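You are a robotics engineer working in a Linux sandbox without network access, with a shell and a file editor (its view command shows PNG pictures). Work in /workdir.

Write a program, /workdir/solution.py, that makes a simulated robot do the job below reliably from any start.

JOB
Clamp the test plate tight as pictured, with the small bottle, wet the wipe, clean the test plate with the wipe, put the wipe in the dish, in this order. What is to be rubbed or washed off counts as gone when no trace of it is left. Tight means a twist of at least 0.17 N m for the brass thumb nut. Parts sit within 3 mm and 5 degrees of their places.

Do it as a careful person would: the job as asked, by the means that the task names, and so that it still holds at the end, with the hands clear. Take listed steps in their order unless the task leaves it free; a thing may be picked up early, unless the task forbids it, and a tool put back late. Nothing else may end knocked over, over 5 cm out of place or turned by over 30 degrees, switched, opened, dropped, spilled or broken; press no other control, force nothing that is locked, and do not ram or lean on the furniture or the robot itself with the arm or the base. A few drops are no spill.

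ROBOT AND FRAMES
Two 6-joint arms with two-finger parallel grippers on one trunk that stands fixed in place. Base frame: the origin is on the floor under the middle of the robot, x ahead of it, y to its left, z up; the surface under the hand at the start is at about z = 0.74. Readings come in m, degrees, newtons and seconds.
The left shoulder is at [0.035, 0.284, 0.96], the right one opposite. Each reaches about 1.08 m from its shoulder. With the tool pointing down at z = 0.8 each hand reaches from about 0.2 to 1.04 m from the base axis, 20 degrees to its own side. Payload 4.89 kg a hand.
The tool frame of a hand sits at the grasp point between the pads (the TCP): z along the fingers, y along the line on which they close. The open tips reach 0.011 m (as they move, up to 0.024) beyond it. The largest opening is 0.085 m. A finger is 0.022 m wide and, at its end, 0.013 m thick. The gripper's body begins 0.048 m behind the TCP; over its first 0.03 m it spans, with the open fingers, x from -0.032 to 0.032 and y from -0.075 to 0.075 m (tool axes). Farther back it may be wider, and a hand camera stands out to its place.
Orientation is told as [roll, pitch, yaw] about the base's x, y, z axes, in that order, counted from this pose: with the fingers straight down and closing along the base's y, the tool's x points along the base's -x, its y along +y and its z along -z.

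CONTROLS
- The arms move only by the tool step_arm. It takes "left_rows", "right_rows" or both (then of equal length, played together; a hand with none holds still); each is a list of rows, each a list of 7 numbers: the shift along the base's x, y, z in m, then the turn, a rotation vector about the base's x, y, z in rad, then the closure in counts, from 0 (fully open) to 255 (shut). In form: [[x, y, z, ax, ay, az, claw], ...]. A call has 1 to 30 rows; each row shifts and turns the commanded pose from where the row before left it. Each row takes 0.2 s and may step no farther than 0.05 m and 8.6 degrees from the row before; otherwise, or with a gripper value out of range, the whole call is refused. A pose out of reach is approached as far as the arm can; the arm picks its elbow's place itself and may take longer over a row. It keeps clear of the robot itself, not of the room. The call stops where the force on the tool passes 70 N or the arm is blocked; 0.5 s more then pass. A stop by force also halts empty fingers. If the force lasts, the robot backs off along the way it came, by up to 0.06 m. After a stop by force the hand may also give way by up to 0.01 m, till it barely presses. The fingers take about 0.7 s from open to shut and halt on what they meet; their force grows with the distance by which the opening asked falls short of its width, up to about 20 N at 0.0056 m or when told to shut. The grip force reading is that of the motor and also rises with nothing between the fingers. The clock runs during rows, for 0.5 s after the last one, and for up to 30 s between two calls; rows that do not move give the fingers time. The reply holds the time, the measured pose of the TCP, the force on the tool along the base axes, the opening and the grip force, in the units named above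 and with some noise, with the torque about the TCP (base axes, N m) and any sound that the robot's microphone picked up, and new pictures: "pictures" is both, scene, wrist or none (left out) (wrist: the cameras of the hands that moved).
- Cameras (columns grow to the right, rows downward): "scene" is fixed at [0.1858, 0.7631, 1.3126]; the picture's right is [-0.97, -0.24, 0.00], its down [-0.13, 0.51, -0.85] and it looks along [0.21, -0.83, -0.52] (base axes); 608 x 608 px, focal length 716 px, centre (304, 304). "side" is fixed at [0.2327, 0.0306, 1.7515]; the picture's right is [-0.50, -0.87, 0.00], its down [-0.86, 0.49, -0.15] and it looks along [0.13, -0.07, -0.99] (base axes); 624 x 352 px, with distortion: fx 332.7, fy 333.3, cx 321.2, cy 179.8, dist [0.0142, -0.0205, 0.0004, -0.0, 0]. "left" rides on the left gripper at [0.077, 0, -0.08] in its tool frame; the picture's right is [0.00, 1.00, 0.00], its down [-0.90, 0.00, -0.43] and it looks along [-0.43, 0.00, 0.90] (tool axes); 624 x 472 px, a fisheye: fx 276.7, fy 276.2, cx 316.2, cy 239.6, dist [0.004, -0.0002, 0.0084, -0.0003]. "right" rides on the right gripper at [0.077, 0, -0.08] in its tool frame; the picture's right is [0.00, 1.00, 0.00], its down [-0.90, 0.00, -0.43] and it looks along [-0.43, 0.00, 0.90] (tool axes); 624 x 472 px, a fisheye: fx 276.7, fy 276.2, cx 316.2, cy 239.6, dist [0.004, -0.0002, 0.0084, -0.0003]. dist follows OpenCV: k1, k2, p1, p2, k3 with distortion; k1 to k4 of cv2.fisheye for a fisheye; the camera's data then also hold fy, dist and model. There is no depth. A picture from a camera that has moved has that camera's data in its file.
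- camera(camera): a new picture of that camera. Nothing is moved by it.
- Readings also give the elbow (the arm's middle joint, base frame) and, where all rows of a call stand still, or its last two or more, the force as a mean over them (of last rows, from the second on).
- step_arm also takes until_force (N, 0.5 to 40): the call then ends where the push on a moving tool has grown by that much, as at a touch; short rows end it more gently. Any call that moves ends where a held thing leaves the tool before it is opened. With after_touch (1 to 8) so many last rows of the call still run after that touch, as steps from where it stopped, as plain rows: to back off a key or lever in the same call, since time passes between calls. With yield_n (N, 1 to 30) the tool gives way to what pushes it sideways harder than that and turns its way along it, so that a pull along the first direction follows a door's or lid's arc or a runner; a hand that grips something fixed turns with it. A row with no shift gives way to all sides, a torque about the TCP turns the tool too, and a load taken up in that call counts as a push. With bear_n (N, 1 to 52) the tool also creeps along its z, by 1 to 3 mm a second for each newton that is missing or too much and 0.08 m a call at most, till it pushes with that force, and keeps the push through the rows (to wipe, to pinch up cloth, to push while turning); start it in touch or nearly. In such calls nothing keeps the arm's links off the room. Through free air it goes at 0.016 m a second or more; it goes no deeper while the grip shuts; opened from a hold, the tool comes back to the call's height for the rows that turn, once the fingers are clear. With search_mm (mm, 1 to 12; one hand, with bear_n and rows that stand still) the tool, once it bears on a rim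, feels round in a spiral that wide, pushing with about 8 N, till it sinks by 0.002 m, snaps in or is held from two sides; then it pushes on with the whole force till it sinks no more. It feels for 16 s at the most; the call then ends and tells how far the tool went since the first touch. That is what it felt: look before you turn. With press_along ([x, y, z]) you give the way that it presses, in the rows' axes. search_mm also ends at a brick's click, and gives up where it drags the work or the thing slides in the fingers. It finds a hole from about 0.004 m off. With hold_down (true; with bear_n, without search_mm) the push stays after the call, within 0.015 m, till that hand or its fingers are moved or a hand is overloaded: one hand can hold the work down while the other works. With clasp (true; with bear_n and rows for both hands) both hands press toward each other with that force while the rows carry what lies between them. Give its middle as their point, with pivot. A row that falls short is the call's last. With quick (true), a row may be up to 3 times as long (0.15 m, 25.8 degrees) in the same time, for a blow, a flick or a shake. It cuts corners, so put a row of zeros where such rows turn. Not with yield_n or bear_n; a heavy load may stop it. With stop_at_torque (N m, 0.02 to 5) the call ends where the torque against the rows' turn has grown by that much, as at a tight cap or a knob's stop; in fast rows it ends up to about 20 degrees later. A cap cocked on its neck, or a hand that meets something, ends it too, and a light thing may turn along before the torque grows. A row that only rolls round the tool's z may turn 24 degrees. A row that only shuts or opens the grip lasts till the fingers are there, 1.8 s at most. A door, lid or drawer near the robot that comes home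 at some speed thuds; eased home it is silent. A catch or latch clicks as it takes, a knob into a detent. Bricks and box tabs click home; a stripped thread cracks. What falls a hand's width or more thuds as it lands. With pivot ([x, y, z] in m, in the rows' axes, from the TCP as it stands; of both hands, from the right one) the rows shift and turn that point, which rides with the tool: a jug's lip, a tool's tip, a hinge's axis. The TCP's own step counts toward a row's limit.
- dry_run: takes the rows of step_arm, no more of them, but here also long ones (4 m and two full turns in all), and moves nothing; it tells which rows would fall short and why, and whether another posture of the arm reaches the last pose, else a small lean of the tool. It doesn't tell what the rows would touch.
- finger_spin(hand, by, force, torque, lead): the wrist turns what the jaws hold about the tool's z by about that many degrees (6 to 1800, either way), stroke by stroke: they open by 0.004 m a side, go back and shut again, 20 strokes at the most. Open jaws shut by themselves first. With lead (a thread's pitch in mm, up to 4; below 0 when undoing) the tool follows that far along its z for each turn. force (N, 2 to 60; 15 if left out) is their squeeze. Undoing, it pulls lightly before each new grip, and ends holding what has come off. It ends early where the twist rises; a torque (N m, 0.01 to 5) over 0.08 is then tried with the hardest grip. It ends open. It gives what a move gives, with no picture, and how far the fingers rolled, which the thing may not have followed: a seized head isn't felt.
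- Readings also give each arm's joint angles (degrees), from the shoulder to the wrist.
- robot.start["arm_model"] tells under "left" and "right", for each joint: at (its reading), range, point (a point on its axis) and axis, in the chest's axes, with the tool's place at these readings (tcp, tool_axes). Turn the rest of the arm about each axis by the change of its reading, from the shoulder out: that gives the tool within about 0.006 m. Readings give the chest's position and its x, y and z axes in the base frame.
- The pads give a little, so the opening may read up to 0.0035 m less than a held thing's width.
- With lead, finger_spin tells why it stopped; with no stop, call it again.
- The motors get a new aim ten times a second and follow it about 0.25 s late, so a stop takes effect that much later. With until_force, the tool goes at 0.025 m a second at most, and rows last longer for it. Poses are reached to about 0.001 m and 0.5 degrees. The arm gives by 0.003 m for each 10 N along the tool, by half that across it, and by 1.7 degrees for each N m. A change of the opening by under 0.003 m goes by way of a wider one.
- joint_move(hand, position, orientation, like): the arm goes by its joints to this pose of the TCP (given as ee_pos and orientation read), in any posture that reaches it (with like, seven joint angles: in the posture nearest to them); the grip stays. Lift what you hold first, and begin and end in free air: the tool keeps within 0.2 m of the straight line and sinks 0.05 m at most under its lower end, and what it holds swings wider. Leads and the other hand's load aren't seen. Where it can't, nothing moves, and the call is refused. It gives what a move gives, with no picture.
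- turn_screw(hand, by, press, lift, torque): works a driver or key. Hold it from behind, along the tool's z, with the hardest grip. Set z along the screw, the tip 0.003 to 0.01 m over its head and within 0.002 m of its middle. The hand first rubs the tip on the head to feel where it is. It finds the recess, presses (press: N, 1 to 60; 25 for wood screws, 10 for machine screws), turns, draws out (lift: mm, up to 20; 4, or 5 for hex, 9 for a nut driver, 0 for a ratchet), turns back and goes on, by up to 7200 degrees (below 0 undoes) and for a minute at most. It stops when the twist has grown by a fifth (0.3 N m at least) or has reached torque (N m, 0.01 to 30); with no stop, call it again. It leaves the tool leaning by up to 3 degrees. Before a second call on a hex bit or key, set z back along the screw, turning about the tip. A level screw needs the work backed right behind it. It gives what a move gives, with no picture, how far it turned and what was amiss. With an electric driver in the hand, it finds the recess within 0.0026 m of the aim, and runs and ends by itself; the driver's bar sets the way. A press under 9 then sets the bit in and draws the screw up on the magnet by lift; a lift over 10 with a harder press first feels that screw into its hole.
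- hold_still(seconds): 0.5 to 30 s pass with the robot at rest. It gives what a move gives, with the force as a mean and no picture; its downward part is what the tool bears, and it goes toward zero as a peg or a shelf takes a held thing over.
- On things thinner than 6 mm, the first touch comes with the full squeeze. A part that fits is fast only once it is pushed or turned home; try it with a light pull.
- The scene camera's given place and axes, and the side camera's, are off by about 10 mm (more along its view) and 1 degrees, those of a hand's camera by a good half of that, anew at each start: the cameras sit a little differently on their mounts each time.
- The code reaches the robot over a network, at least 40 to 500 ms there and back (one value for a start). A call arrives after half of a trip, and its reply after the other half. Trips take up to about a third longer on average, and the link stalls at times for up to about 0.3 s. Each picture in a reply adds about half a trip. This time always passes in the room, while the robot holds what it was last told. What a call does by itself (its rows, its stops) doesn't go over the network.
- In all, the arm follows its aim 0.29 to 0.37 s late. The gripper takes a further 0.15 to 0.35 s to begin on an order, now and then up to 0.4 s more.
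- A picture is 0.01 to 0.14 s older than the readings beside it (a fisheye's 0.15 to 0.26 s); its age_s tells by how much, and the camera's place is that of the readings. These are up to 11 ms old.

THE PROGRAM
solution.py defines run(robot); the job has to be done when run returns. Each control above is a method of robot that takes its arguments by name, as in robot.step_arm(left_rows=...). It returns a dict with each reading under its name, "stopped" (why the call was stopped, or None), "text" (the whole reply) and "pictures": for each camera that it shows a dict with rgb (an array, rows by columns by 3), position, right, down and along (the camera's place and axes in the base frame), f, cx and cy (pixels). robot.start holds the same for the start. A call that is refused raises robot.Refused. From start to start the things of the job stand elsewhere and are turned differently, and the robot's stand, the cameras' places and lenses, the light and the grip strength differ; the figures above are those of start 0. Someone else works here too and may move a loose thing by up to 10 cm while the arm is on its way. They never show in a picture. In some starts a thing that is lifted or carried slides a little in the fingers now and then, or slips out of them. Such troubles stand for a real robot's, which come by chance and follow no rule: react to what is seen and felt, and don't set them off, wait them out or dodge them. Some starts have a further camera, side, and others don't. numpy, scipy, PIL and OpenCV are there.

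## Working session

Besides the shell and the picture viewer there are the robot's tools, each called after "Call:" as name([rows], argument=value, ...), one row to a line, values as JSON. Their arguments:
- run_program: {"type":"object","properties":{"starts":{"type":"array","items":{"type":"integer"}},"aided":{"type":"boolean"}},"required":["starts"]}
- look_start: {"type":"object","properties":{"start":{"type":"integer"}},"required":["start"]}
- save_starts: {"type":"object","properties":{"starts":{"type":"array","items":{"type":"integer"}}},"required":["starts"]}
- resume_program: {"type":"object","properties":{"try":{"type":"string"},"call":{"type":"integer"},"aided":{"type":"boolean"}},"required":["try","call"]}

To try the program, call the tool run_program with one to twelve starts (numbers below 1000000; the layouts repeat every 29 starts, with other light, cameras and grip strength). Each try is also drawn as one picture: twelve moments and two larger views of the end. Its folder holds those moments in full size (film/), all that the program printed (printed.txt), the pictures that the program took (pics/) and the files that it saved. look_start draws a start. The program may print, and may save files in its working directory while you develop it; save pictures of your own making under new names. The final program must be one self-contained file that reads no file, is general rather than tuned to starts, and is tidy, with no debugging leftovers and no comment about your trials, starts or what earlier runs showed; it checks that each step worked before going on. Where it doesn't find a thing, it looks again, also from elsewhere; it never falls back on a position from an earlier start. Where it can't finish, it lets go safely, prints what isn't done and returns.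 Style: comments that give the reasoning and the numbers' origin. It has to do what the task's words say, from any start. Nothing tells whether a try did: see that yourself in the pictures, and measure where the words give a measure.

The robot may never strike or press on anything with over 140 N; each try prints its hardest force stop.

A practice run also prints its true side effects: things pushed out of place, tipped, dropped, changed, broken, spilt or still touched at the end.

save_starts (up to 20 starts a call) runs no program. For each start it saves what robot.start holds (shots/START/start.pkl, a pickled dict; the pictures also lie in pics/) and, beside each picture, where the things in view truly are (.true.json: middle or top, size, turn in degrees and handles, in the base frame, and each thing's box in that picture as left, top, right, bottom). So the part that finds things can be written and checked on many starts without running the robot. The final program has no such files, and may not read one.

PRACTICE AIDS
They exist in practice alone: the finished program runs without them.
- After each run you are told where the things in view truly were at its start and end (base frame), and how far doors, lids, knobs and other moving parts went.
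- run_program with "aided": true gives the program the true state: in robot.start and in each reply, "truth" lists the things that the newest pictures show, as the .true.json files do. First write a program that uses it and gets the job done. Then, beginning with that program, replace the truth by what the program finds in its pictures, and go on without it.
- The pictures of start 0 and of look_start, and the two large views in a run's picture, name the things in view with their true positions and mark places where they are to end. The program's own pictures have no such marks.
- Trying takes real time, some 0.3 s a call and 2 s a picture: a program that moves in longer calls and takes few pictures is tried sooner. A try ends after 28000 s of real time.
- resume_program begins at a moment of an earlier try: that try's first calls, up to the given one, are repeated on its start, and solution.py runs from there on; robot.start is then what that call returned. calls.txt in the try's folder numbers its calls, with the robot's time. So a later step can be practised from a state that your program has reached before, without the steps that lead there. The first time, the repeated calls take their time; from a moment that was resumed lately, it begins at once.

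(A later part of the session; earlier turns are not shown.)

View /workdir/pics/m.png

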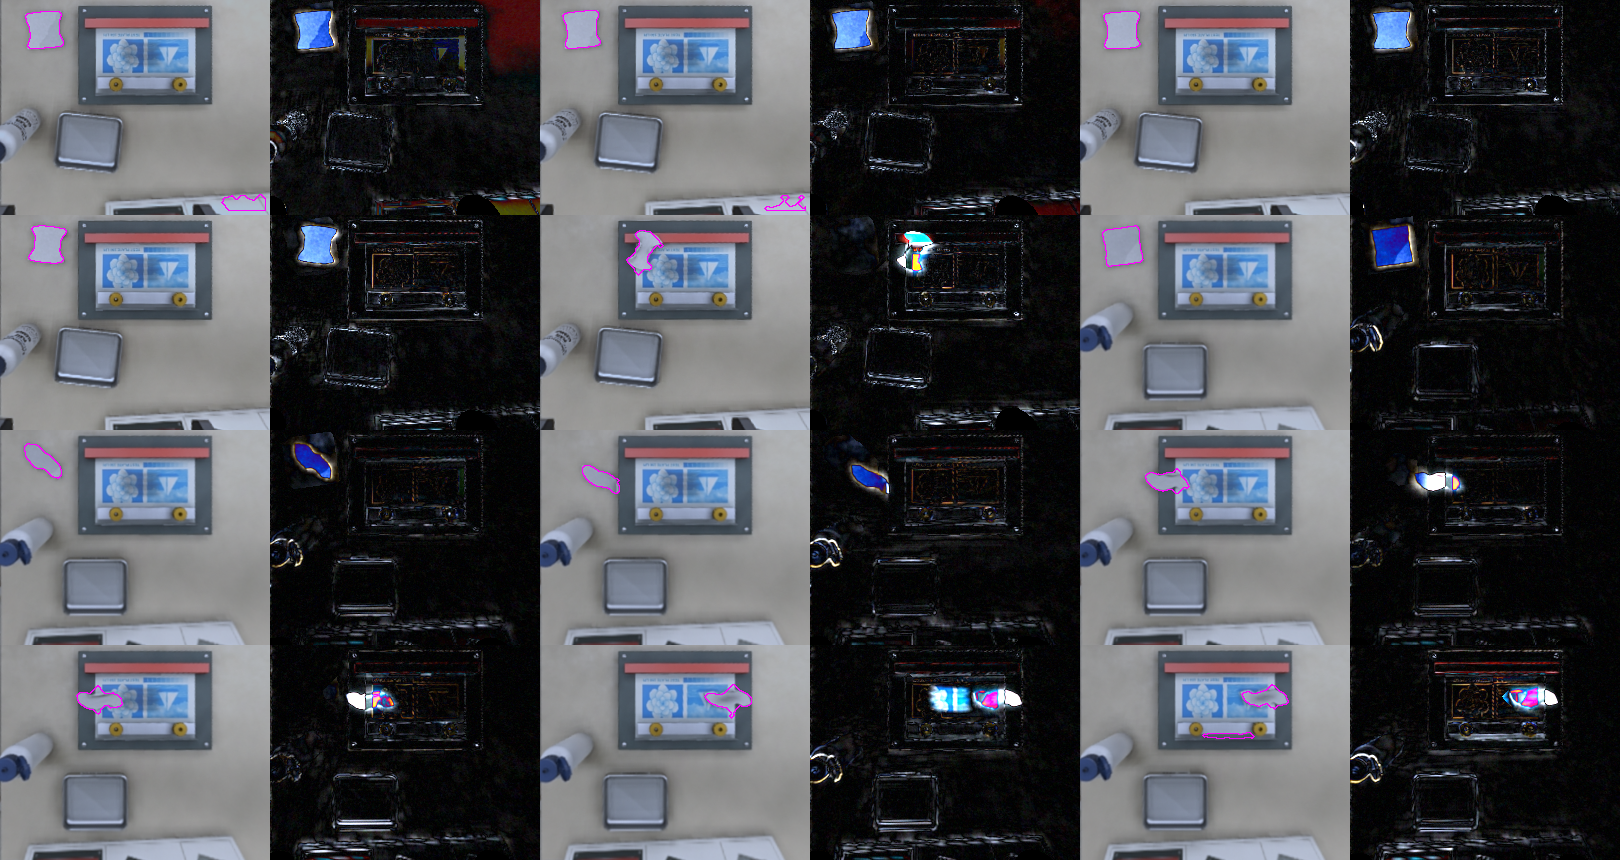

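View /workdir/pics/m2.png

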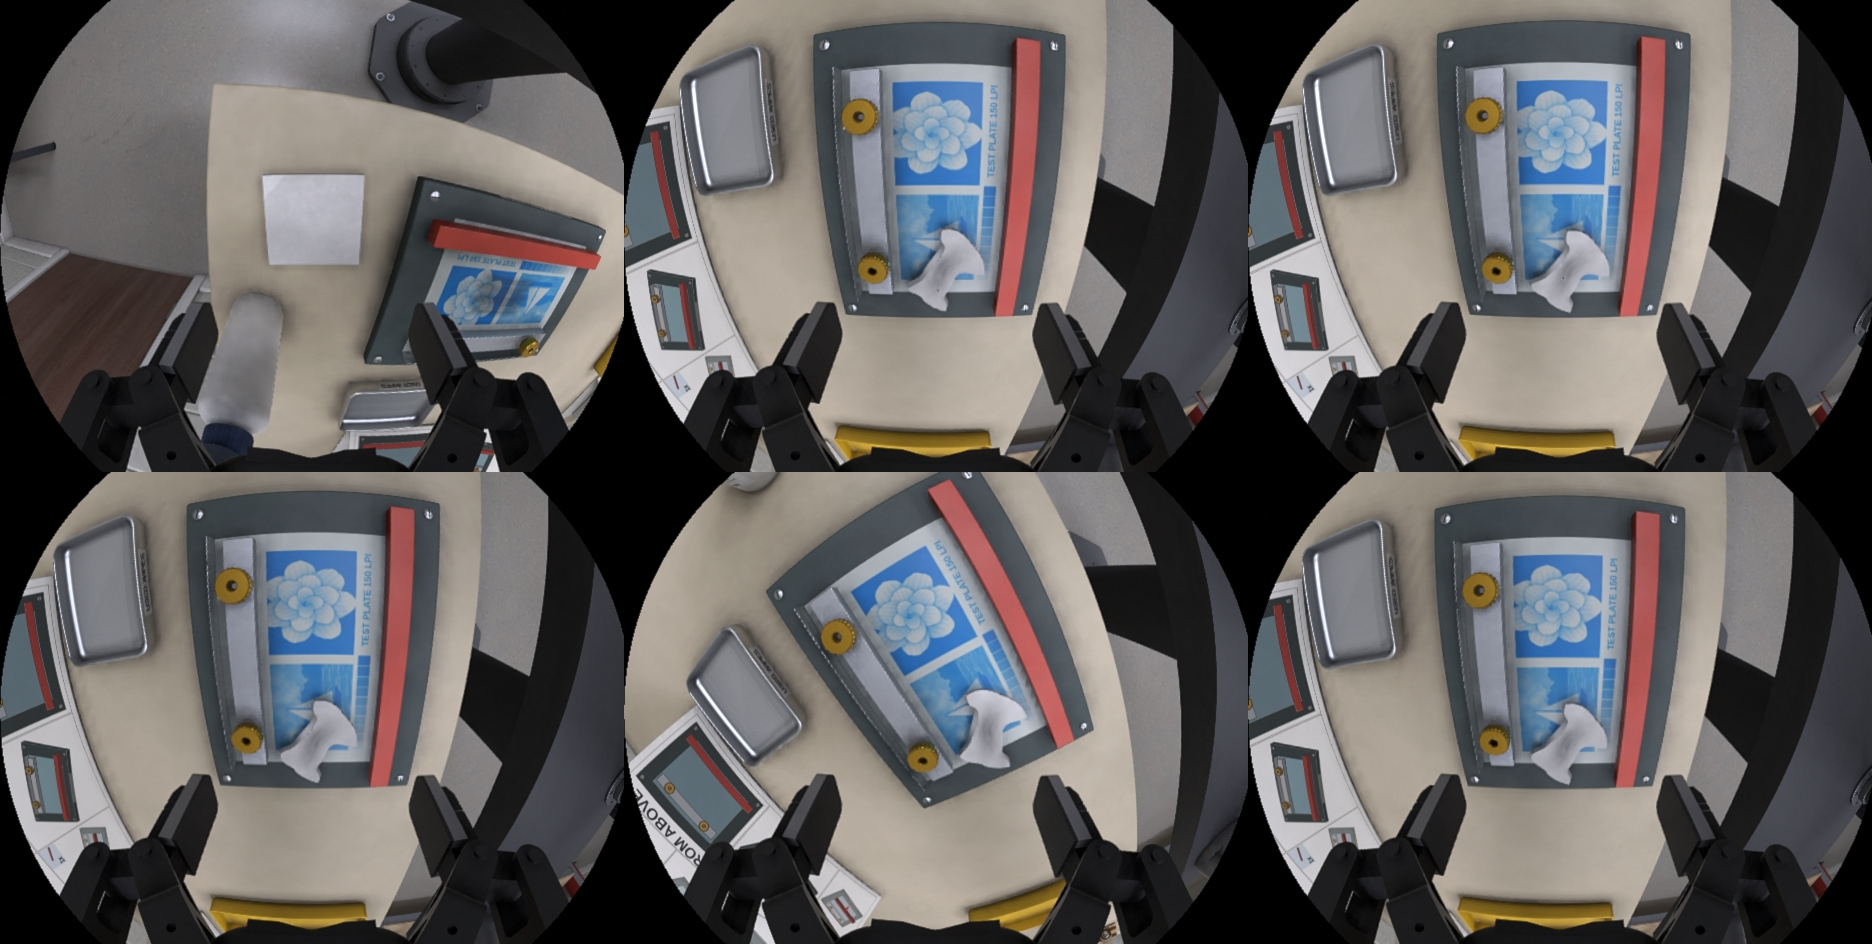

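```bash
cd /workdir; ls; ls src dev; wc -l src/*; cat src/h.py
```

```text
__pycache__
dev
pics
runs
shots
solution.py
src
src_v1
start0
truth.txt
dev:
build.sh
cal1.py
cam.py
dbg.py
e1.py
e10.py
e11.py
e12.py
e13.py
e14.py
e15.py
e16.py
e17.py
e18.py
e19.py
e2.py
e3.py
e4.py
e5.py
e6.py
e7.py
e8.py
e9.py
ed.py
ft.py
gaps.py
kin.py
kin_all.py
lay.py
lay3.py
lib0.py
m2.py
m3.py
mont.py
mos.py
pl.py
pp.py
sim.py
t1.py
t10.py
t11.py
t12.py
t13.py
t14.py
t15.py
t16.py
t17.py
t18.py
t19.py
t2.py
t20.py
t21.py
t22.py
t23.py
t24.py
t25.py
t3.py
t4.py
t5.py
t6.py
t7.py
t8.py
t9.py
tr.py
vt.py
wrap.py
x_dose1.py
x_dose2.py
x_dose_head.py
x_stair.py
x_truth.py
x_wet.py

src:
a.py
b.py
c.py
d.py
e.py
f.py
g.py
h.py
  141 src/a.py
  201 src/b.py
  247 src/c.py
  198 src/d.py
  320 src/e.py
  159 src/f.py
  177 src/g.py
  390 src/h.py
 1833 total


# ---------------------------------------------------------------- the job

PLATE_TOP = BASE_TOP + SHEET
NUT_SEAT = PLATE_TOP + 0.013
# Where the wipe is laid on the plate: midway between the bars, at the end that has no smear.
WIPE_REST = (-0.005, 0.082)


class Job(Pouring):

    def __init__(self, robot):
        super().__init__(robot)
        self.lookouts, self.spots, self.patch = [], None, None

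    # ----- the plate and the bars

    def wedge(self):
        """How far the plate reaches under the base, and a frame on that part whose x points the way out."""
        u, v = np.mgrid[-0.1:0.101:0.002, -0.075:0.076:0.002]
        sheet, ways = place(self.plate.frame, np.stack([u, v, 0 * u], -1).reshape(-1, 3)), []
        for yaw, length, width in ((0, 0.1, 0.135), (90, 0.135, 0.1), (180, 0.1, 0.135), (270, 0.135, 0.1)):
            x, y, z = local(self.on_base(0, 0, 0, yaw), sheet).T
            under = (abs(y) < width + 0.001) & (x < length + 0.001) & (z < BASE_TOP / 2)
            if not under.any():
                return 0, None
            ways.append((length + 0.001 - x[under].min(), self.on_base(0, 0, 0, yaw) @ frame(length, y[under].mean())))
        return min(ways, key=lambda way: way[0])

    def free_plate(self):
        """A plate that is wedged under the base can't be lifted, and its lip slips out of a pull.

        Under fingertips that press on it and draw outward it creeps, about 1 mm in each call.
        """
        plate, deepest = self.plate, np.inf
        while True:
            depth, out = self.wedge()
            print(f"DBG wedge {depth:.4f}")
            if depth <= 0:
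                return
            if depth > deepest:
                raise Trouble("the plate doesn't come out from under the base")
            deepest, options = depth - 0.001, []
            around = self.blocks(plate) + plate.blocks()[1:]
            for x, y, yaw in itertools.product(np.arange(0.025, 0.16, 0.01), np.arange(-0.08, 0.09, 0.01), (0, 180)):
                leg = [pose_of(out @ frame(x + more, y, tip_depth(0), yaw)) for more in (0, 0.04)]
                if np.all(abs(local(plate.frame, [pose[:3] for pose in leg])[:, :2]) < (0.087, 0.062)):
                    if self.room_at(leg, gripper_balls(0), around) > 0.004:
                        # In line with the wedged part, lest the plate turn, and far out, where it lies highest.
                        options += [(20 * abs(y) - 3 * x + hand.arm.strain(leg[0]), hand, [leg], None)
                                    for hand in self.hands]
            legs, _ = self.choose(options)
            if legs is None:
                raise Trouble("no place to draw the plate out by")
            hand, way = self.hand, [*out[:3, 0], 0, 0, 0]
            self.travel(raised(legs[0][0], 0.012), claw=255)
            hand.lower(0.02, force=4, pace=0.002)
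            # The first 9 mm take up the arm's give; the rest keeps the fingertips just sliding.
            for pace in [0.0003] + [0.0001] * min(10, int(depth / 0.001) + 2):
                hand.play([np.multiply(way, pace)] * 30, bear_n=50, hold_down=True)
            print("DBG drag", hand.reply[hand.side + "_ft_force"], hand.pose.round(4))
            hand.lift(0.04, pace=0.01)
            self.check(plate, self.look_down(plate.frame, 0.17, [hand]), 0.05)

    def mount(self, thing, grips, seats, anchor, entry, depth, enough, opening=None):
        """Put a part on one of its seats (poses on the base), unless it is there; gives that seat's frame."""
        def endings(grip):
            return [(0, [pose_of(self.on_base(*seat) @ grip)], seat) for seat in seats]

        self.locate(thing)
        seat = self.on_base(*seats[0])
        if apart(thing.frame, seat) > 0.002 or abs(wrap(yaw_of(thing.frame) - yaw_of(seat), thing.period)) > 2:
            grip, release, _, chosen = self.plan(thing, grips, endings)
            self.pick(thing, grip, release)
            seat = self.on_base(*chosen)
            self.thread(seat, anchor, entry - chosen[2], depth, enough)
            self.let_go(seat, opening)
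        return seat

    def confirm(self, thing, seat):
        """See from above that a part lies on its seat."""
        self.check(thing, self.look_down(seat, 0.13), 0.002)
        if abs(wrap(yaw_of(thing.frame) - yaw_of(seat), thing.period)) > 2:
            raise Trouble(f"the {thing.name} lies askew")

    def mount_plate(self):
        """The plate goes on first, holes over the studs and lip to the back; it is carried by the lip."""
        self.locate(self.plate)
        self.free_plate()
        grips = [(15 * abs(x), frame(x, 0.075, 0.0275, yaw), SHEET) for x in (0, -0.02, 0.02) for yaw in (0, 180)]
        seat = self.mount(self.plate, grips, [(0, 0, BASE_TOP, -90)], (0, STUD_X, 0), STUD_TOP, 0.023, 0.012)
        self.confirm(self.plate, seat)

    def press_home(self, bar, seat, force):
        """Press on a bar's middle, feel that it lies on the plate, and see that it is in its place."""
        turn = wrap(self.hand.pose[3] - yaw_of(seat))
        if self.press(seat @ frame(z=bar.size[2], yaw=180 * (abs(turn) > 90)), force) > 0.0025:
            bar.lose(seat)
            raise Trouble(f"the {bar.name} doesn't go down")
        self.confirm(bar, seat)

    def mount_head_bar(self):
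        """A finger lands on the plate's lip when the bar is 9 mm down the studs; it is pushed the rest."""
        grips = [(15 * abs(x), frame(x, 0, 0.0295, yaw), 0.022) for x in (0, -0.015, 0.015) for yaw in (0, 180)]
        seats = [(STUD_X, 0, PLATE_TOP, yaw) for yaw in (90, -90)]
        seat = self.mount(self.head_bar, grips, seats, (0, 0, 0), STUD_TOP, 0.012, 0.005, 0.029)
        self.press_home(self.head_bar, seat, 8)

    def mount_tail_bar(self):
        """Held 20 mm off its middle, so that the camera sees the near end; then pressed till it clicks."""
        grips = [(0, frame(-0.02 * np.cos(np.radians(yaw)), 0, 0.028, yaw), 0.018) for yaw in (0, 180)]
        seats = [(PIN_X, 0, PLATE_TOP, yaw) for yaw in (90, -90)]
        seat = self.mount(self.tail_bar, grips, seats, (0, 0, 0), PIN_TOP, 0.013, 0.006, 0.028)
        self.press_home(self.tail_bar, seat, 20)
        print("DBG sounds", self.hand.sounds)

    # ----- the nuts

    def spins(self, stud, height):
        """The ways to stand over a stud, each with the half turn that finger_spin sweeps."""
        poses = [pose_of(stud @ frame(z=height, yaw=yaw)) for yaw in range(-180, 180, 15)]
        return [(0, [pose, pose + [0, 0, 0, 8, 0], pose - [0, 0, 0, 190, 0]], None) for pose in poses]

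    def start_nut(self, nut, y):
        """Set a nut on a stud's tip and keep hold of it; gives the yaw at which spinning begins."""
        # Held by its upper 9 mm, so that the fingertips later pass over the plate's lip.
        grips = [(0, frame(z=0.03, yaw=yaw), 0.025) for yaw in range(-180, 180, 15)]
        spins = self.spins(self.on_base(STUD_X, y, NUT_SEAT), 0.036)
        grip, opening, leg, _ = self.plan(nut, grips, lambda grip: spins)
        self.pick(nut, grip, opening)
        seat = frame(*self.on_base(STUD_X, y, NUT_SEAT)[:3, 3], leg[0][3] + yaw_of(self.hand.hold))
        # The thread may catch at the first touch, so a nut that rests on the tip is not lifted again.
        self.thread(seat, (0, 0, 0), STUD_TOP - NUT_SEAT, 0.003, -0.002)
        nut.frame, self.hand.load = seat @ frame(z=STUD_TOP - NUT_SEAT - 0.001), None
        return leg[0][3]

    def see_nut(self, nut, stud, view):
        """Measure how high a nut stands on this stud; its frame becomes None if it isn't there."""
        F, quality = fit(nut.edges, stud @ frame(z=0.0035), [view], [0.0003, 0.0003, 0.005], 0.006)
        print(f"DBG nut q={quality:.2f} {(local(stud, F[:3, 3]) * 1e3).round(2)}")
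        nut.frame = F if quality > 0.6 else None

    def over_nut(self, nut, stud, yaw):
        """Come over a nut on its stud, measure how high it stands, and go down round it."""
        hand = self.hand
        self.travel(np.r_[stud[:2, 3], stud[2, 3] + 0.055, yaw, 0], claw=claw_for(0.037), look=True)
        self.see_nut(nut, stud, self.last_view())
        if nut.frame is None:
            nut.lose(stud)
            raise Trouble("the nut is not on its stud")
        height = nut.frame[2, 3] - stud[2, 3]
        hand.move(at_height(hand.pose, stud[2, 3] + max(height + 0.028, 0.033)), pace=0.008)
        return height

    def fasten(self, y):
        """Set a nut on a stud and turn it till it is tight."""
        stud = self.on_base(STUD_X, y, NUT_SEAT)
        # One that has slipped out of the fingers may have stayed on the stud.
        for nut in self.nuts:
            if nut.hint is not None and apart(nut.hint, stud) < 0.02:
                self.see_nut(nut, stud, self.look_down(stud, 0.08))
        self.locate(*self.nuts)
        nut = min((nut for nut in self.nuts if apart(nut.frame, self.on_base(STUD_X, -y)) > 0.003),
                  key=lambda nut: apart(nut.frame, stud) * (1 + 4 * self.whim * self.dice.random()))
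        if apart(nut.frame, self.on_base(STUD_X, y)) > 0.003:
            yaw = self.start_nut(nut, y)
        else:
            legs, _ = self.choose([(0, hand, [leg], None) for hand in self.hands
                                   for _, leg, _ in self.spins(self.on_base(STUD_X, y, NUT_SEAT), 0.036)
                                   if self.room_at(leg, gripper_balls(0.037), self.tall_blocks()[1:]) > 0.003])
            if legs is None:
                raise Trouble("no way to turn the nut")
            yaw = legs[0][0][3]
            self.over_nut(nut, self.on_base(STUD_X, y, NUT_SEAT), yaw)
        hand, stud = self.hand, self.on_base(STUD_X, y, NUT_SEAT)
        for turn in (720, 1080, 1080, 720, 720):
            # An M6 thread has a pitch of 1 mm; 0.25 N m leaves a margin over the 0.17 asked for.
            before = nut.frame[2, 3] - stud[2, 3]
            hand.note(self.robot.finger_spin(hand=hand.side, by=turn, lead=1.0, torque=0.25))
            hand.forget_aim()
            hand.claw, hand.release, tight = claw_for(0.037), None, "torque asked" in (hand.reply["stopped"] or "")
            print("DBG spin", hand.reply["stopped"], hand.reply.get("fingers rolled"), hand.reply.get("strokes"), hand.pose.round(4), hand.grip)
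            height = self.over_nut(nut, stud, yaw)
            if tight and height < 0.002:
                hand.lift(0.04)
                return
            if height > 0.002 and height > before - 0.0005:
                break
        raise Trouble("the nut doesn't run down")

    # ----- the wipe

    def post_lookouts(self):
        """Keep top views of the work place from two poses, with bare table where the flat wipe lies."""
        x, y = np.mgrid[-0.11:0.32:0.002, -0.29:0.25:0.002]
        self.spots, self.lookouts = place(self.base.frame, np.stack([x, y, 0 * x + 0.018], -1)), []
        places = [self.wipe.frame[:2, 3], self.on_base(*WIPE_REST)[:2, 3], self.dish.frame[:2, 3]]
        for middle, height in ((np.mean(places, 0), 0.33), (np.mean(places[1:], 0), 0.27)):
            ground, _ = self.look_down(frame(*middle, TABLE), height, [self.hand]).colours(self.spots)
            ground[np.all(abs(local(self.wipe.frame, self.spots)[..., :2]) < 0.052, -1)] = 1
            self.lookouts.append((self.hand, self.hand.pose, ground))

    def see_wipe(self):
        """Once pinched, the wipe has no edges to fit; it is then found as a change in a lookout's view."""
        wipe = self.wipe
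        if wipe in self.things:
            return self.locate(wipe)
        near = (wipe.hint if wipe.frame is None else wipe.frame)[:3, 3]
        for hand, pose, ground in self.lookouts:
            self.use(hand)
            self.travel(pose, claw=0, look=True)
            rgb, seen = self.last_view().colours(self.spots)
            patches = cloth_patches(rgb, ground, seen)
            DBG_save(rgb, ground, seen, patches)
            if patches:
                patch = min(patches, key=lambda p: np.linalg.norm(self.spots[p].mean(0) - near) - 1e-4 * p.sum())
                elsewhere = ~ndimage.binary_dilation(patch, iterations=12)
                ground[elsewhere], self.patch = rgb[elsewhere], self.spots[patch]
                wipe.frame = frame(*self.patch.mean(0)[:2], TABLE, yaw_of(self.base.frame))
                print("DBG wipe", pose_of(wipe.frame).round(4), [p.sum() * 0.04 for p in patches])
                return
        raise Trouble("the wipe is not to be seen")

    def wipe_grips(self):
        """Grips on the crumpled wipe: where it is narrow, and as low as what lies under it allows."""
        grips, blocks = [], self.blocks()
        for yaw, x in itertools.product(range(0, 360, 30), (0, -0.018, 0.018)):
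            u, v, _ = local(self.wipe.frame @ frame(yaw=yaw), self.patch).T
            if (abs(u - x) < 0.014).sum() > 50:
                low, high = np.percentile(v[abs(u - x) < 0.014], (1, 99))
                width, grip = np.clip(high - low, 0.03, 0.073), frame(yaw=yaw) @ frame(x, (low + high) / 2)
                closing = np.concatenate([carried(self.wipe.frame @ grip @ frame(z=tip_depth(o)), gripper_balls(o))
                                          for o in np.linspace(0, width + 0.012, 5)])
                levels = (z for z in np.arange(0, 0.06, 0.002) if gap(closing + [0, 0, z, 0], blocks) > -0.0015)
                grips += [(20 * width + 30 * z + 20 * abs(x), grip @ frame(z=z + tip_depth(width + 0.012)), width)
                          for z in itertools.islice(levels, 1)]
        return grips

    def take_wipe(self, endings):
        """Gather the wipe from its edges and lift it; gives the note of the ending that was chosen."""
        wipe, flat = self.wipe, self.wipe in self.things
        grips = [(0, frame(z=tip_depth(0.085) + 0.001, yaw=yaw), 0.079) for yaw in range(0, 360, 90)]
        grip, opening, _, note = self.plan(wipe, grips if flat else self.wipe_grips(), endings)
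        hand = self.hand
        if flat:
            self.post_lookouts()
            self.approach(wipe, grip, opening)
            self.things.remove(wipe)
        self.travel(raised(pose_of(wipe.frame @ grip), 0.02), claw=claw_for(opening))
        if not hand.lower(0.025, force=2):
            hand.lift(0.006)
        # A change under 3 mm would go by way of a wider opening.  The fingertips swing down as they
        # close; the hand rises by as much, but two rows later, so that they never lift off.
        waist = 0.025 if flat else 0.016
        openings = np.linspace(opening, waist, int((opening - waist) / 0.0035) + 1)
        hand.close([*np.repeat([claw_for(o) for o in openings[1:]], 2), *[claw_for(waist)] * 2],
                   [0, 0, *np.repeat(np.diff(tip_depth(openings)) / 2, 2)])
        print("DBG gathered", hand.opening, hand.grip, hand.reply[hand.side + "_ft_force"])
        wipe.frame = frame(*place(hand.frame, [0, 0, -tip_depth(waist)]), yaw_of(hand.frame))
        hand.take(wipe)
        hand.lift(0.025, pace=0.008)
        print("DBG pinch", hand.opening, hand.grip)
        # Bunched cloth pushes back with 2 to 8 N; empty fingers read under 0.6.
        if hand.grip < 0.8:
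            hand.open()
            raise Trouble("the fingers have missed the wipe")
        return note

    def drop_wipe(self, F, opening):
        """Lower the fingertips to the ground at F and let the wipe go there."""
        self.travel(pose_of(F @ frame(z=0.04)), pace=0.02)
        self.hand.lower(0.025, force=2)
        self.hand.lift(0.0015)
        self.let_go(F, opening)

    def lanes(self, grip=None):
        """The two ways to hold the hand for rubbing, with the stretch of the plate that it has to pass."""
        return [(0, [pose_of(self.on_base(WIPE_REST[0], y, PLATE_TOP + 0.024, yaw)) for y in (WIPE_REST[1], -0.07)], yaw)
                for yaw in (90, -90)]

    def between_bars(self):
        if self.wipe in self.things:
            return False
        x, y, _ = local(self.base.frame, self.patch).T
        return np.percentile(x, 3) > PIN_X + 0.007 and np.percentile(x, 97) < STUD_X - 0.008 and abs(y.mean()) < 0.105

    def smear(self):
        """How much darker than the plate round it the darkest part of the smear is, as a logarithm.

        In the blue channel the print all but vanishes.  The light is fitted to a rim round the smear.
        """
        view = self.look_down(self.on_base(0, -0.01, PLATE_TOP), 0.14)
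        u, v = np.mgrid[-0.038:0.066:0.001, -0.034:0.035:0.001]
        rgb, seen = view.colours(place(self.on_base(0, 0, PLATE_TOP, -90), np.stack([u, v, 0 * u], -1)))
        shade = np.log(ndimage.gaussian_filter(rgb[..., 2], 2) + 0.01)
        terms, rim = np.stack([u ** 0, u, v, u * u, u * v, v * v], -1), (abs(u - 0.01) > 0.043) | (abs(v) > 0.029)
        dark = np.zeros_like(shade)
        for _ in range(3):
            plain = rim & seen & (dark < 0.08)
            dark = terms @ np.linalg.lstsq(terms[plain], shade[plain], rcond=None)[0] - shade
        print("DBG smear", np.percentile(dark[seen & ~rim], [50, 90, 99]).round(3), seen.mean())
        return np.percentile(dark[seen & ~rim], 99)

    def rub(self):
        """Push the wipe to and fro with the shut fingertips; held between them, it wouldn't touch the plate."""
        legs, _ = self.choose([(cost + hand.arm.strain(leg[0]), hand, [leg], None)
                               for cost, leg, _ in self.lanes() for hand in self.hands
                               if self.room_at(leg, gripper_balls(0), self.tall_blocks()[1:]) > 0.003])
        if legs is None:
            raise Trouble("no way to rub the plate")
        hand = self.hand
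        self.travel(np.r_[self.wipe.frame[:2, 3], raised(legs[0][0], 0.02)[2:]], claw=255)
        hand.lower(0.025, force=2, pace=0.002)
        # The wipe is 0.058 m wide and must stay between the bars; the fingertips cover 0.026 m.
        lanes = [[(x, 0.06), (x, -0.066), (x, 0.06)] for x in (0.011, -0.002, -0.015)]
        for lane in (*lanes[:2], lanes[2] + [WIPE_REST]):
            way = [np.r_[self.on_base(*spot)[:2, 3], hand.pose[2:]] for spot in lane]
            hand.play([np.zeros(6)] * 2 + hand.steps(way, 0.014, 5), bear_n=8)
        hand.lift(0.04, pace=0.01)
        self.wipe.frame = self.on_base(*WIPE_REST, PLATE_TOP, 90)

    def clean_plate(self):
        """Rub till no smear is seen, and once more for what is too faint to see."""
        clean = 0
        for _ in range(6):
            self.see_wipe()
            if self.between_bars():
                self.rub()
                # The smear reads about 0.35, the clean plate 0.03.
                clean = clean + 1 if self.smear() < 0.07 else 0
            else:
                self.drop_wipe(self.on_base(*WIPE_REST, PLATE_TOP, self.take_wipe(self.lanes)), 0.052)
            if clean == 2:
                return
        raise Trouble("the smear doesn't come off")

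    def in_dish(self):
        self.see_wipe()
        return np.all(abs(local(self.dish.frame, self.wipe.frame[:3, 3])[:2]) < 0.025)

    def stow_wipe(self):
        """Lay the wipe in the middle of the dish."""
        def endings(grip):
            poses = {yaw: pose_of(self.dish.frame @ frame(z=0.028, yaw=yaw)) for yaw in range(0, 360, 30)}
            return [(2 * cramped(self.room_at([pose], gripper_balls(0.045), self.blocks())), [pose], yaw)
                    for yaw, pose in poses.items()]

        self.look_at(self.dish, 0.2)
        if not self.in_dish():
            yaw = self.take_wipe(endings)
            self.travel(pose_of(self.dish.frame @ frame(z=0.1, yaw=yaw)), pace=0.02, look=True)
            self.check(self.dish, self.last_view())
            self.drop_wipe(self.dish.frame @ frame(z=0.004, yaw=yaw), 0.045)
            if not self.in_dish():
                raise Trouble("the wipe is not in the dish")

    # ----- seeing it through

    def persist(self, step, attempts=6):
        """Do a step; after a trouble clear up, look anew and try another way.  Tells whether it got done."""
        for attempt in range(attempts):
            self.whim = 0.25 * attempt
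            try:
                if attempt:
                    self.recover()
                step()
                return True
            except (Trouble, self.robot.Refused) as trouble:
                print("Trouble:", trouble)
        return False


def run(robot):
    job = Job(robot)
    steps = {"find the things": job.get_acquainted,
             "put the plate on the studs": job.mount_plate,
             "put the silver bar on": job.mount_head_bar,
             "tighten the left nut": lambda: job.fasten(STUD_Y),
             "tighten the right nut": lambda: job.fasten(-STUD_Y),
             "click the red bar on": job.mount_tail_bar,
             "wet the wipe": job.wet_wipe,
             "clean the plate": job.clean_plate,
             "put the wipe in the dish": job.stow_wipe}
    left = list(itertools.dropwhile(lambda name: job.persist(steps[name]), steps))
    job.persist(job.recover)
    if not job.persist(job.return_bottle):
        left.append("put the bottle back")
    job.persist(job.park)
    print("Not done: " + "; ".join(left) if left else "Done.")
```

```bash
cd /workdir; cat src/g.py src/d.py
```

```text
# ---------------------------------------------------------------- the bottle

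NOZZLE = 0.153
# Round the body from the side, the fingers 30 degrees below level.  The hand can then turn the
# bottle over by pitching alone, and the camera under it passes 33 mm over the table.
SIDE_GRIP = frame(z=0.085, pitch=-60) @ frame(z=0.005)


class Pouring(Handling):
    """Moving the bottle, and wetting the wipe with it.  It is always set down turned as it was."""

    def __init__(self, robot):
        super().__init__(robot)
        self.shifted, self.dry, self.squirts = np.zeros(3), None, 0

    def bottle_spots(self, keep_clear, farthest=1.0):
        """Costs and frames of free spots on the table, those nearest to the bottle's own place first."""
        home = self.bottle.frame.copy()
        home[:3, 3] -= self.shifted
        around, spots = self.blocks(self.bottle), []
        for radius in (0, 0.015, 0.03, 0.06, 0.09, 0.12, 0.16, 0.2, 0.3):
            for turn in np.arange(0, 2 * np.pi, 0.02 / radius if radius else 7):
                F = frame(radius * np.cos(turn), radius * np.sin(turn)) @ home
                x, y, _ = local(self.base.frame, F[:3, 3])
                room = gap(carried(F, self.bottle.balls), around)
                # Its foot stays on the table, whose edges run 0.11 m before the base's middle and 0.29 m to its right.
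                if radius <= farthest and (radius == 0 or x > -0.08 and y > -0.26 and room > 0.006):
                    if room > -0.003 and gap(keep_clear, self.bottle.blocks(F)) > 0.012:
                        spots.append((3 * radius + 0.5 * (radius > 0.035) + 0.3 * cramped(room / 2), F))
        return sorted(spots, key=lambda spot: spot[0])[:25]

    def pours(self):
        """Costs and legs that turn the bottle over by 140 degrees, its nozzle staying over the wipe."""
        balls = np.r_[gripper_balls(0.05), carried(inv(SIDE_GRIP), self.bottle.balls[:-1])]
        around, out = self.blocks(self.bottle) + self.tall_blocks()[:1], []
        for yaw in range(-180, 180, 15):
            # The jet leaves aslant and lands 24 mm farther on.  The first pose stands back to see the wipe.
            over, leg = frame(*self.wipe.frame[:2, 3], TABLE, yaw) @ frame(-0.024), []
            for tilt, lowest in ((0, 0.225), (30, 0.19), (60, 0.15), (90, 0.1), (115, 0.06), (140, 0.038)):
                pose = pose_of(over @ frame(0 if tilt else -0.02, 0, lowest, 0, tilt) @ frame(z=-NOZZLE) @ SIDE_GRIP)
                more = [z for z in (0, 0.01, 0.02, 0.04) if gap(swept([raised(pose, z)], balls), around) > 0.015]
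                leg += [raised(pose, z) for z in more[:1]]
            if len(leg) == 6 and gap(swept(leg, balls), around) > 0.008:
                out.append((30 * more[0], leg))
        return out

    def squeeze(self, force):
        """Tighten the grip on the bottle to this force.  The pads meet it at 110 counts; the motor heeds steps of 2."""
        hand = self.hand
        while hand.grip < force and hand.claw < 134:
            hand.play([np.zeros(6)] * 3, [hand.claw + 2] * 3)
            print("DBG squeeze", hand.claw, hand.grip, self.strength)

    def take_bottle(self, spots, pours=((0, None),)):
        """Choose a hand, a side, a way to pour and a spot, and pick up the bottle; gives the last two."""
        bottle, options = self.bottle, []
        around, fingers = self.blocks(bottle), gripper_balls(0.085)
        for side in range(-180, 180, 15):
            grip = frame(yaw=side) @ SIDE_GRIP

            def reach_in(cost, F):
                leg = [pose_of(F @ grip @ frame(z=back)) for back in (0.08, 0)]
                room = self.room_at(leg, fingers, around + bottle.blocks(F))
                return [(cost + cramped(room), leg, F)] if room > 0.001 else []

            # The open lid must not hang down into the wipe: it takes up to 20 mm more if it points ahead.
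            # Pointing back, it comes close to the hand.
            lid, lid_back = np.clip(np.cos(np.radians([side, side + 180])), 0, 1)
            for cost, take, _ in reach_in(0.3 * lid_back, bottle.frame):
                puts = sorted((put for spot in spots for put in reach_in(*spot)), key=lambda put: put[0])[:4]
                for (more, put, F), (most, pour), hand in itertools.product(puts, pours, self.hands):
                    pour = pour and [raised(pose, 0.02 * lid) for pose in pour]
                    legs = [take] + ([pour + pour[-2::-1]] if pour else []) + [put[::-1]]
                    strain = sum(hand.arm.strain(leg[0]) for leg in legs) / 2
                    total = cost + more + most + strain + (0.6 * lid if pour else 0)
                    options.append((total, hand, legs, (pour, F)))
        legs, choice = self.choose(options, [bottle])
        if legs is None:
            raise Trouble("no way to take the bottle")
        print(f"DBG plan bottle {self.hand.side}", *[leg[0].round(3) for leg in legs])
        hand, (before, grip) = self.hand, legs[0]
        self.travel(before, claw=0, look=True)
        self.see_cap()
        hand.move(grip, pace=0.015)
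        hand.close([90, 110])
        for _ in range(4):
            # The grip rises in tenths of its strength up to six tenths, then in fifths.  Holding at
            # five tenths thus leaves one small step for the squirt.  Under 9 N the bottle would swing.
            self.squeeze(max(9, 0.45 * self.strength))
            if choice[0] is None or hand.grip < 0.55 * self.strength:
                break
            hand.set_claw(110)
        self.squeeze(max(9, 0.45 * self.strength))
        print(f"DBG grasp {hand.claw} {hand.opening} {hand.grip}")
        if abs(hand.opening - 0.049) > 0.004 or hand.grip < 6:
            bottle.lose(bottle.frame)
            raise Trouble("the bottle is not between the fingers")
        hand.take(bottle)
        hand.lift(0.02, pace=0.008)
        return choice

    def see_cap(self):
        """From the side, the cap shows if the bottle stands upright where it should."""
        view = self.last_view()
        s, h = np.meshgrid(np.arange(-0.027, 0.028, 0.002), np.arange(0.135, 0.144, 0.002))
        facing = frame(*self.bottle.frame[:3, 3], self.hand.pose[3])
        navy = navy_tone(view.colours(place(facing, np.stack([0 * s, s, h], -1)))[0])
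        inside, beside = navy[abs(s) < 0.011].mean(), navy[abs(s) > 0.021].mean()
        print(f"DBG cap {inside:.2f} {beside:.2f}")
        if inside < 0.6 or beside > 0.55:
            self.bottle.lose(self.bottle.frame)
            raise Trouble("the bottle is not where it should be")

    def put_bottle(self, F):
        """Set the bottle down, and keep count of how far this program has moved it in all."""
        self.shifted += F[:3, 3] - self.bottle.frame[:3, 3]
        self.bottle.frame = F
        self.set_down(F)
        self.look_at(self.bottle, 0.26)
        self.shifted += self.bottle.frame[:3, 3] - F[:3, 3]

    def shift_bottle(self, needed):
        """Move the bottle out of the balls that a hand needs, and at once out of the way of the nuts."""
        self.look_at(self.bottle, 0.26)
        spin = carried(self.base.frame, np.array([(STUD_X, y, 0.13, 0.1) for y in (-STUD_Y, STUD_Y)]))
        spots = self.bottle_spots(np.r_[needed, spin]) + [(cost + 0.7, F) for cost, F in self.bottle_spots(needed)]
        self.put_bottle(self.take_bottle(spots)[1])

    def return_bottle(self):
        if np.linalg.norm(self.shifted) > 0.035:
            self.look_at(self.bottle, 0.26)
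            self.put_bottle(self.take_bottle(self.bottle_spots(np.zeros((1, 4)), 0.035))[1])

    def wipe_colours(self, view):
        """The colours of those spots on the flat wipe that a picture shows."""
        u, v = np.mgrid[-0.03:0.031:0.004, -0.03:0.031:0.004]
        rgb, seen = view.colours(place(self.wipe.frame, np.stack([u, v, 0 * u + 0.004], -1)))
        if seen.mean() < 0.3:
            raise Trouble("the wipe is out of sight")
        return rgb[seen]

    def squirt(self):
        """Turn the bottle over above the wipe and squeeze it one step harder.

        It gives 1.25 ml for each newton more, so 2.5 to 5 ml, and the wipe holds 5.
        """
        self.look_at(self.bottle, 0.26)
        self.look_at(self.wipe, 0.22)
        over_wipe = carried(self.wipe.frame, np.array([(0, 0, 0.1, 0.065)]))
        spots = self.bottle_spots(over_wipe, 0.035) + self.bottle_spots(over_wipe)
        pour, spot = self.take_bottle(spots, self.pours())
        hand = self.hand
        self.travel(pour[0], look=True, pace=0.025)
        print("DBG cover", grey_tone(self.wipe_colours(self.last_view())).mean(), len(self.wipe_colours(self.last_view())))
        if grey_tone(self.wipe_colours(self.last_view())).mean() < 0.85:
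            raise Trouble("the wipe is not under the bottle")
        hand.move(*pour[1:], pace=0.025)
        self.squeeze(max(hand.grip + 0.03 * self.strength, 0.55 * self.strength))
        self.squirts += 1
        hand.move(*pour[-2::-1], pace=0.025)
        self.put_bottle(spot)

    def wipe_shade(self, hands=None):
        """How bright the darker part of the wipe is, compared with the table."""
        shades = self.wipe_colours(self.look_at(self.wipe, 0.22, hands)).mean(1)
        print("DBG shades from above", self.hand.side, np.percentile(shades, [10, 25, 50, 75, 90]).round(2))
        return np.percentile(shades, 25)

    def wet_wipe(self):
        """Wet the wipe, and see with the same camera that it has turned darker; soaked, it is so by 30 %."""
        self.dry = self.dry or (self.wipe_shade(), self.hand)
        while not self.squirts or self.wipe_shade([self.dry[1]]) > 0.95 * self.dry[0]:
            if self.squirts == 3:
                raise Trouble("the wipe stays dry")
            self.squirt()


# ---------------------------------------------------------------- an arm and its hand

class Arm:
    """The kinematics of an arm, from the robot's own description of it."""

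    def __init__(self, start, side):
        model, chest, tool = start["arm_model"][side], np.eye(4), np.eye(4)
        chest[:3, :3], chest[:3, 3] = np.transpose(start["chest axes"]), start["chest position"]
        tool[:3, :3], tool[:3, 3] = np.transpose(model["tool_axes"]) * [-1, 1, -1], model["tcp"]
        self.used = np.any(model["axis"], 1)
        self.rest, self.hand = np.radians(model["at"])[self.used], chest @ tool
        self.points = place(chest, model["point"])[self.used]
        self.axes = np.array(model["axis"])[self.used] @ chest[:3, :3].T
        # Keep 4 degrees from each stop, the elbow from lying straight or folding onto the
        # body, and the wrist's middle joint 28 degrees from where two axes line up.
        self.limits = np.array(model["range"])[self.used] + [4, -4]
        self.limits[2], self.limits[4] = (15, 153), (28, 152)

    def forward(self, joints):
        """The hand's frame, and a point on each joint's axis and its direction."""
        T, points, axes = np.eye(4), [], []
        for point, axis, turn in zip(self.points, self.axes, joints - self.rest):
            points.append(place(T, point))
            axes.append(T[:3, :3] @ axis)
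            link = twist([0, 0, 0, *axis * turn])
            link[:3, 3] = point - link[:3, :3] @ point
            T = T @ link
        return T @ self.hand, np.array(points), np.array(axes)

    def solve(self, pose, joints):
        """Joints near the given ones that reach the pose (damped Newton steps), or None."""
        goal = frame(*pose)
        for _ in range(16):
            F, points, axes = self.forward(joints)
            miss = step_between(F, goal)
            if abs(miss).max() < 0.002:
                return joints
            J = np.r_[np.cross(axes, F[:3, 3] - points).T, axes.T]
            step = J.T @ np.linalg.solve(J @ J.T + 1e-5 * np.eye(6), miss)
            joints = joints + step * min(1, 0.6 / abs(step).max())
        return None

    def allows(self, joints, blocks):
        """Whether the joints are within their limits and the links, as balls of 0.065 m, are clear."""
        if joints is None or np.any(np.clip(np.degrees(joints), *self.limits.T) != np.degrees(joints)):
            return False
        F, points, _ = self.forward(joints)
        links = [*np.linspace(points[2], points[3], 5), points[4], place(F, [0, 0, 0.242])]
        return gap(np.c_[links, np.full(len(links), 0.065)], blocks) > 0.005

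    def strain(self, pose):
        """A cost that grows as the wrist, 0.242 m behind the TCP, comes close to the shoulder or the trunk."""
        wrist = place(frame(*pose), [0, 0, 0.242])
        return ramp(0.35 - np.hypot(*(wrist - self.points[0])[:2]), 0, 0.08) + ramp(0.3 - wrist[0], 0, 0.1)

    def posture(self, pose, blocks):
        """The joints at this pose, or None.  The last joint has under a full turn, so they are unique."""
        joints = self.rest
        for share in (0, 0.5, 1) if abs(pose[4]) > 20 else (1,):
            solved = self.solve(pose * [1, 1, 1, 1, share], joints)
            joints = joints if solved is None and share < 1 else solved
        if joints is not None:
            joints = np.r_[joints[:-1], wrap(joints[-1], 2 * np.pi)]
        return joints if self.allows(joints, blocks) else None

    def follow(self, poses, joints, blocks):
        """The joints at the end of a way through the poses, or None if the arm can't take it."""
        for pose in subdivide(poses, 0.08, 25):
            joints = self.solve(pose, joints)
            if not self.allows(joints, blocks):
                return None
        return joints


class Hand:
    """Moves one hand and keeps its readings, its camera's calibration and what it holds."""

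    def __init__(self, robot, side):
        self.robot, self.side, self.arm = robot, side, Arm(robot.start, side)
        self.sign = 1 if side == "left" else -1
        self.mount, self.bias, self.tint, self.brightness, self.base = np.eye(4), np.zeros(2), None, None, None
        self.claw, self.load, self.hold, self.release, self.sounds = 0, None, None, None, ""
        self.note(robot.start)
        self.forget_aim()

    def note(self, reply):
        self.reply = reply
        self.frame = frame(*reply[self.side + "_ee_pos"], *reply[self.side + "_orientation"][::-1])
        self.joints = np.radians(reply[self.side + "_joint angles"])[self.arm.used]
        self.opening, self.grip = reply[self.side + "_opening"], reply[self.side + "_finger_force"]
        self.sounds += str(reply.get("heard", ""))
        if self.load and "left the tool" in (reply.get("stopped") or ""):
            self.load.lose(self.frame @ self.hold)
            self.load = None

    def forget_aim(self):
        # Rows count from the commanded pose, which can't be read.  The hand lands some 0.3 mm
        # and 0.15 degrees round it, so it is tracked here and corrected by a running mean.
        self.aim, self.landings = self.frame.copy(), 0

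    @property
    def pose(self):
        return pose_of(self.aim)

    def view(self):
        return View(self.reply["pictures"][self.side], self, self.frame, self.opening)

    def from_here(self, poses):
        """The present pose and the given ones, with whole turns taken out of the first step."""
        turns = poses[0][3] - self.pose[3] - wrap(poses[0][3] - self.pose[3])
        return [self.pose] + [np.subtract(pose, [0, 0, 0, turns, 0]) for pose in poses]

    def steps(self, poses, shift, turn):
        frames = [self.aim] + [frame(*pose) for pose in subdivide(self.from_here(poses), shift, turn)]
        return [step_between(A, B) for A, B in itertools.pairwise(frames)]

    def reaches(self, poses):
        """The robot's own word on a way; it also knows its trunk and the other arm."""
        for coarse in (1, 1.5, 2.5, 4):
            steps = self.steps(poses, 0.15 * coarse, 40 * coarse)
            if len(steps) <= 30:
                break
        try:
            reply = self.robot.dry_run(**{self.side + "_rows": [[*step.tolist(), self.claw] for step in steps]})
        except self.robot.Refused:
            return True  # too long to ask about; the way has passed this program's own checks
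        return "fall short" not in reply["text"]

    def play(self, steps, claws=None, look=False, **options):
        """Send rows.  Tells whether they ended at a touch that was asked for."""
        claws = [self.claw] * len(steps) if claws is None else claws
        self.claw = claws[-1]
        rows = [[*map(float, step), int(claw)] for step, claw in zip(steps, claws)]
        # The arm is 0.37 s late and a picture 0.26 s old at most; two rows more let both catch up.
        rows += [[0.0] * 6 + [int(self.claw)]] * (2 if look else 0)
        while rows:
            part, rows = rows[:30], rows[30:]
            pictures = {"pictures": "wrist"} if look and not rows else {}
            self.note(self.robot.step_arm(**{self.side + "_rows": part}, **pictures, **options))
            for row in part:
                self.aim = stepped(self.aim, row[:6])
            stopped = self.reply["stopped"] or ""
            if "as much as was asked" in stopped:
                way = np.array(part[0][:3]) / np.linalg.norm(part[0][:3])
                self.aim[:3, 3] += way * (way @ (self.frame - self.aim)[:3, 3])
                return True
            if stopped or "bear_n" in options or "out of reach" in self.reply["text"]:
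                self.forget_aim()
            if stopped or "out of reach" in self.reply["text"]:
                raise Trouble(stopped or f"the {self.side} hand fell short")
        return False

    def move(self, *poses, claw=None, pace=0.045, look=False):
        """Go through the poses in straight lines, at most pace m in each row."""
        self.claw = self.claw if claw is None else claw
        steps = self.steps(poses, pace, min(8, 250 * pace)) or [np.zeros(6)]
        self.play(steps, look=look)
        # The motors ignore a change of aim under 1 mm or 0.5 degrees, so only larger ones teach anything.
        fresh = np.repeat([np.linalg.norm(steps[-1][:3]) > 0.004, np.linalg.norm(steps[-1][3:]) > 0.025], 3)
        self.landings = np.minimum(self.landings + fresh, 6)
        self.aim = stepped(self.aim, step_between(self.aim, self.frame) * fresh / np.maximum(self.landings, 1))

    def lift(self, by, **options):
        self.move(raised(self.pose, by), **options)

    def lower(self, depth, force=2.5, pace=0.001):
        """Go straight down, gently; tells whether something was touched on the way."""
        count = max(1, int(np.ceil(depth / pace)))
        return self.play([[0, 0, -depth / count, 0, 0, 0]] * count, until_force=force)

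    def set_claw(self, claw, look=False):
        self.play([np.zeros(6)], [claw], look)

    def close(self, claws, rises=None):
        """Close by these counts, one in each row, and remember the opening that lets go again."""
        self.release = self.claw
        self.play([[0, 0, rise, 0, 0, 0] for rise in rises or [0] * len(claws)], claws)

    def open(self, opening=None):
        self.load, claw, self.release = None, claw_for(opening) if opening else self.release, None
        self.set_claw(claw)

    def take(self, thing):
        """Note that the thing is between the fingers, and try it with a light pull: no part weighs over 3 N."""
        self.load, self.hold = thing, inv(self.frame) @ thing.frame
        if self.play([[0, 0, 0.002, 0, 0, 0]] * 4, until_force=6):
            raise Trouble(f"the {thing.name} is held fast")

    def backed(self, by):
        """The pose farther back along the fingers."""
        return pose_of(self.aim @ frame(z=by))

    def balls(self, opening=None):
        """The gripper and what it holds, as balls in the hand frame."""
        balls = gripper_balls(self.opening if opening is None else opening)
        return balls if self.load is None else np.r_[balls, carried(self.hold, self.load.balls)]
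```

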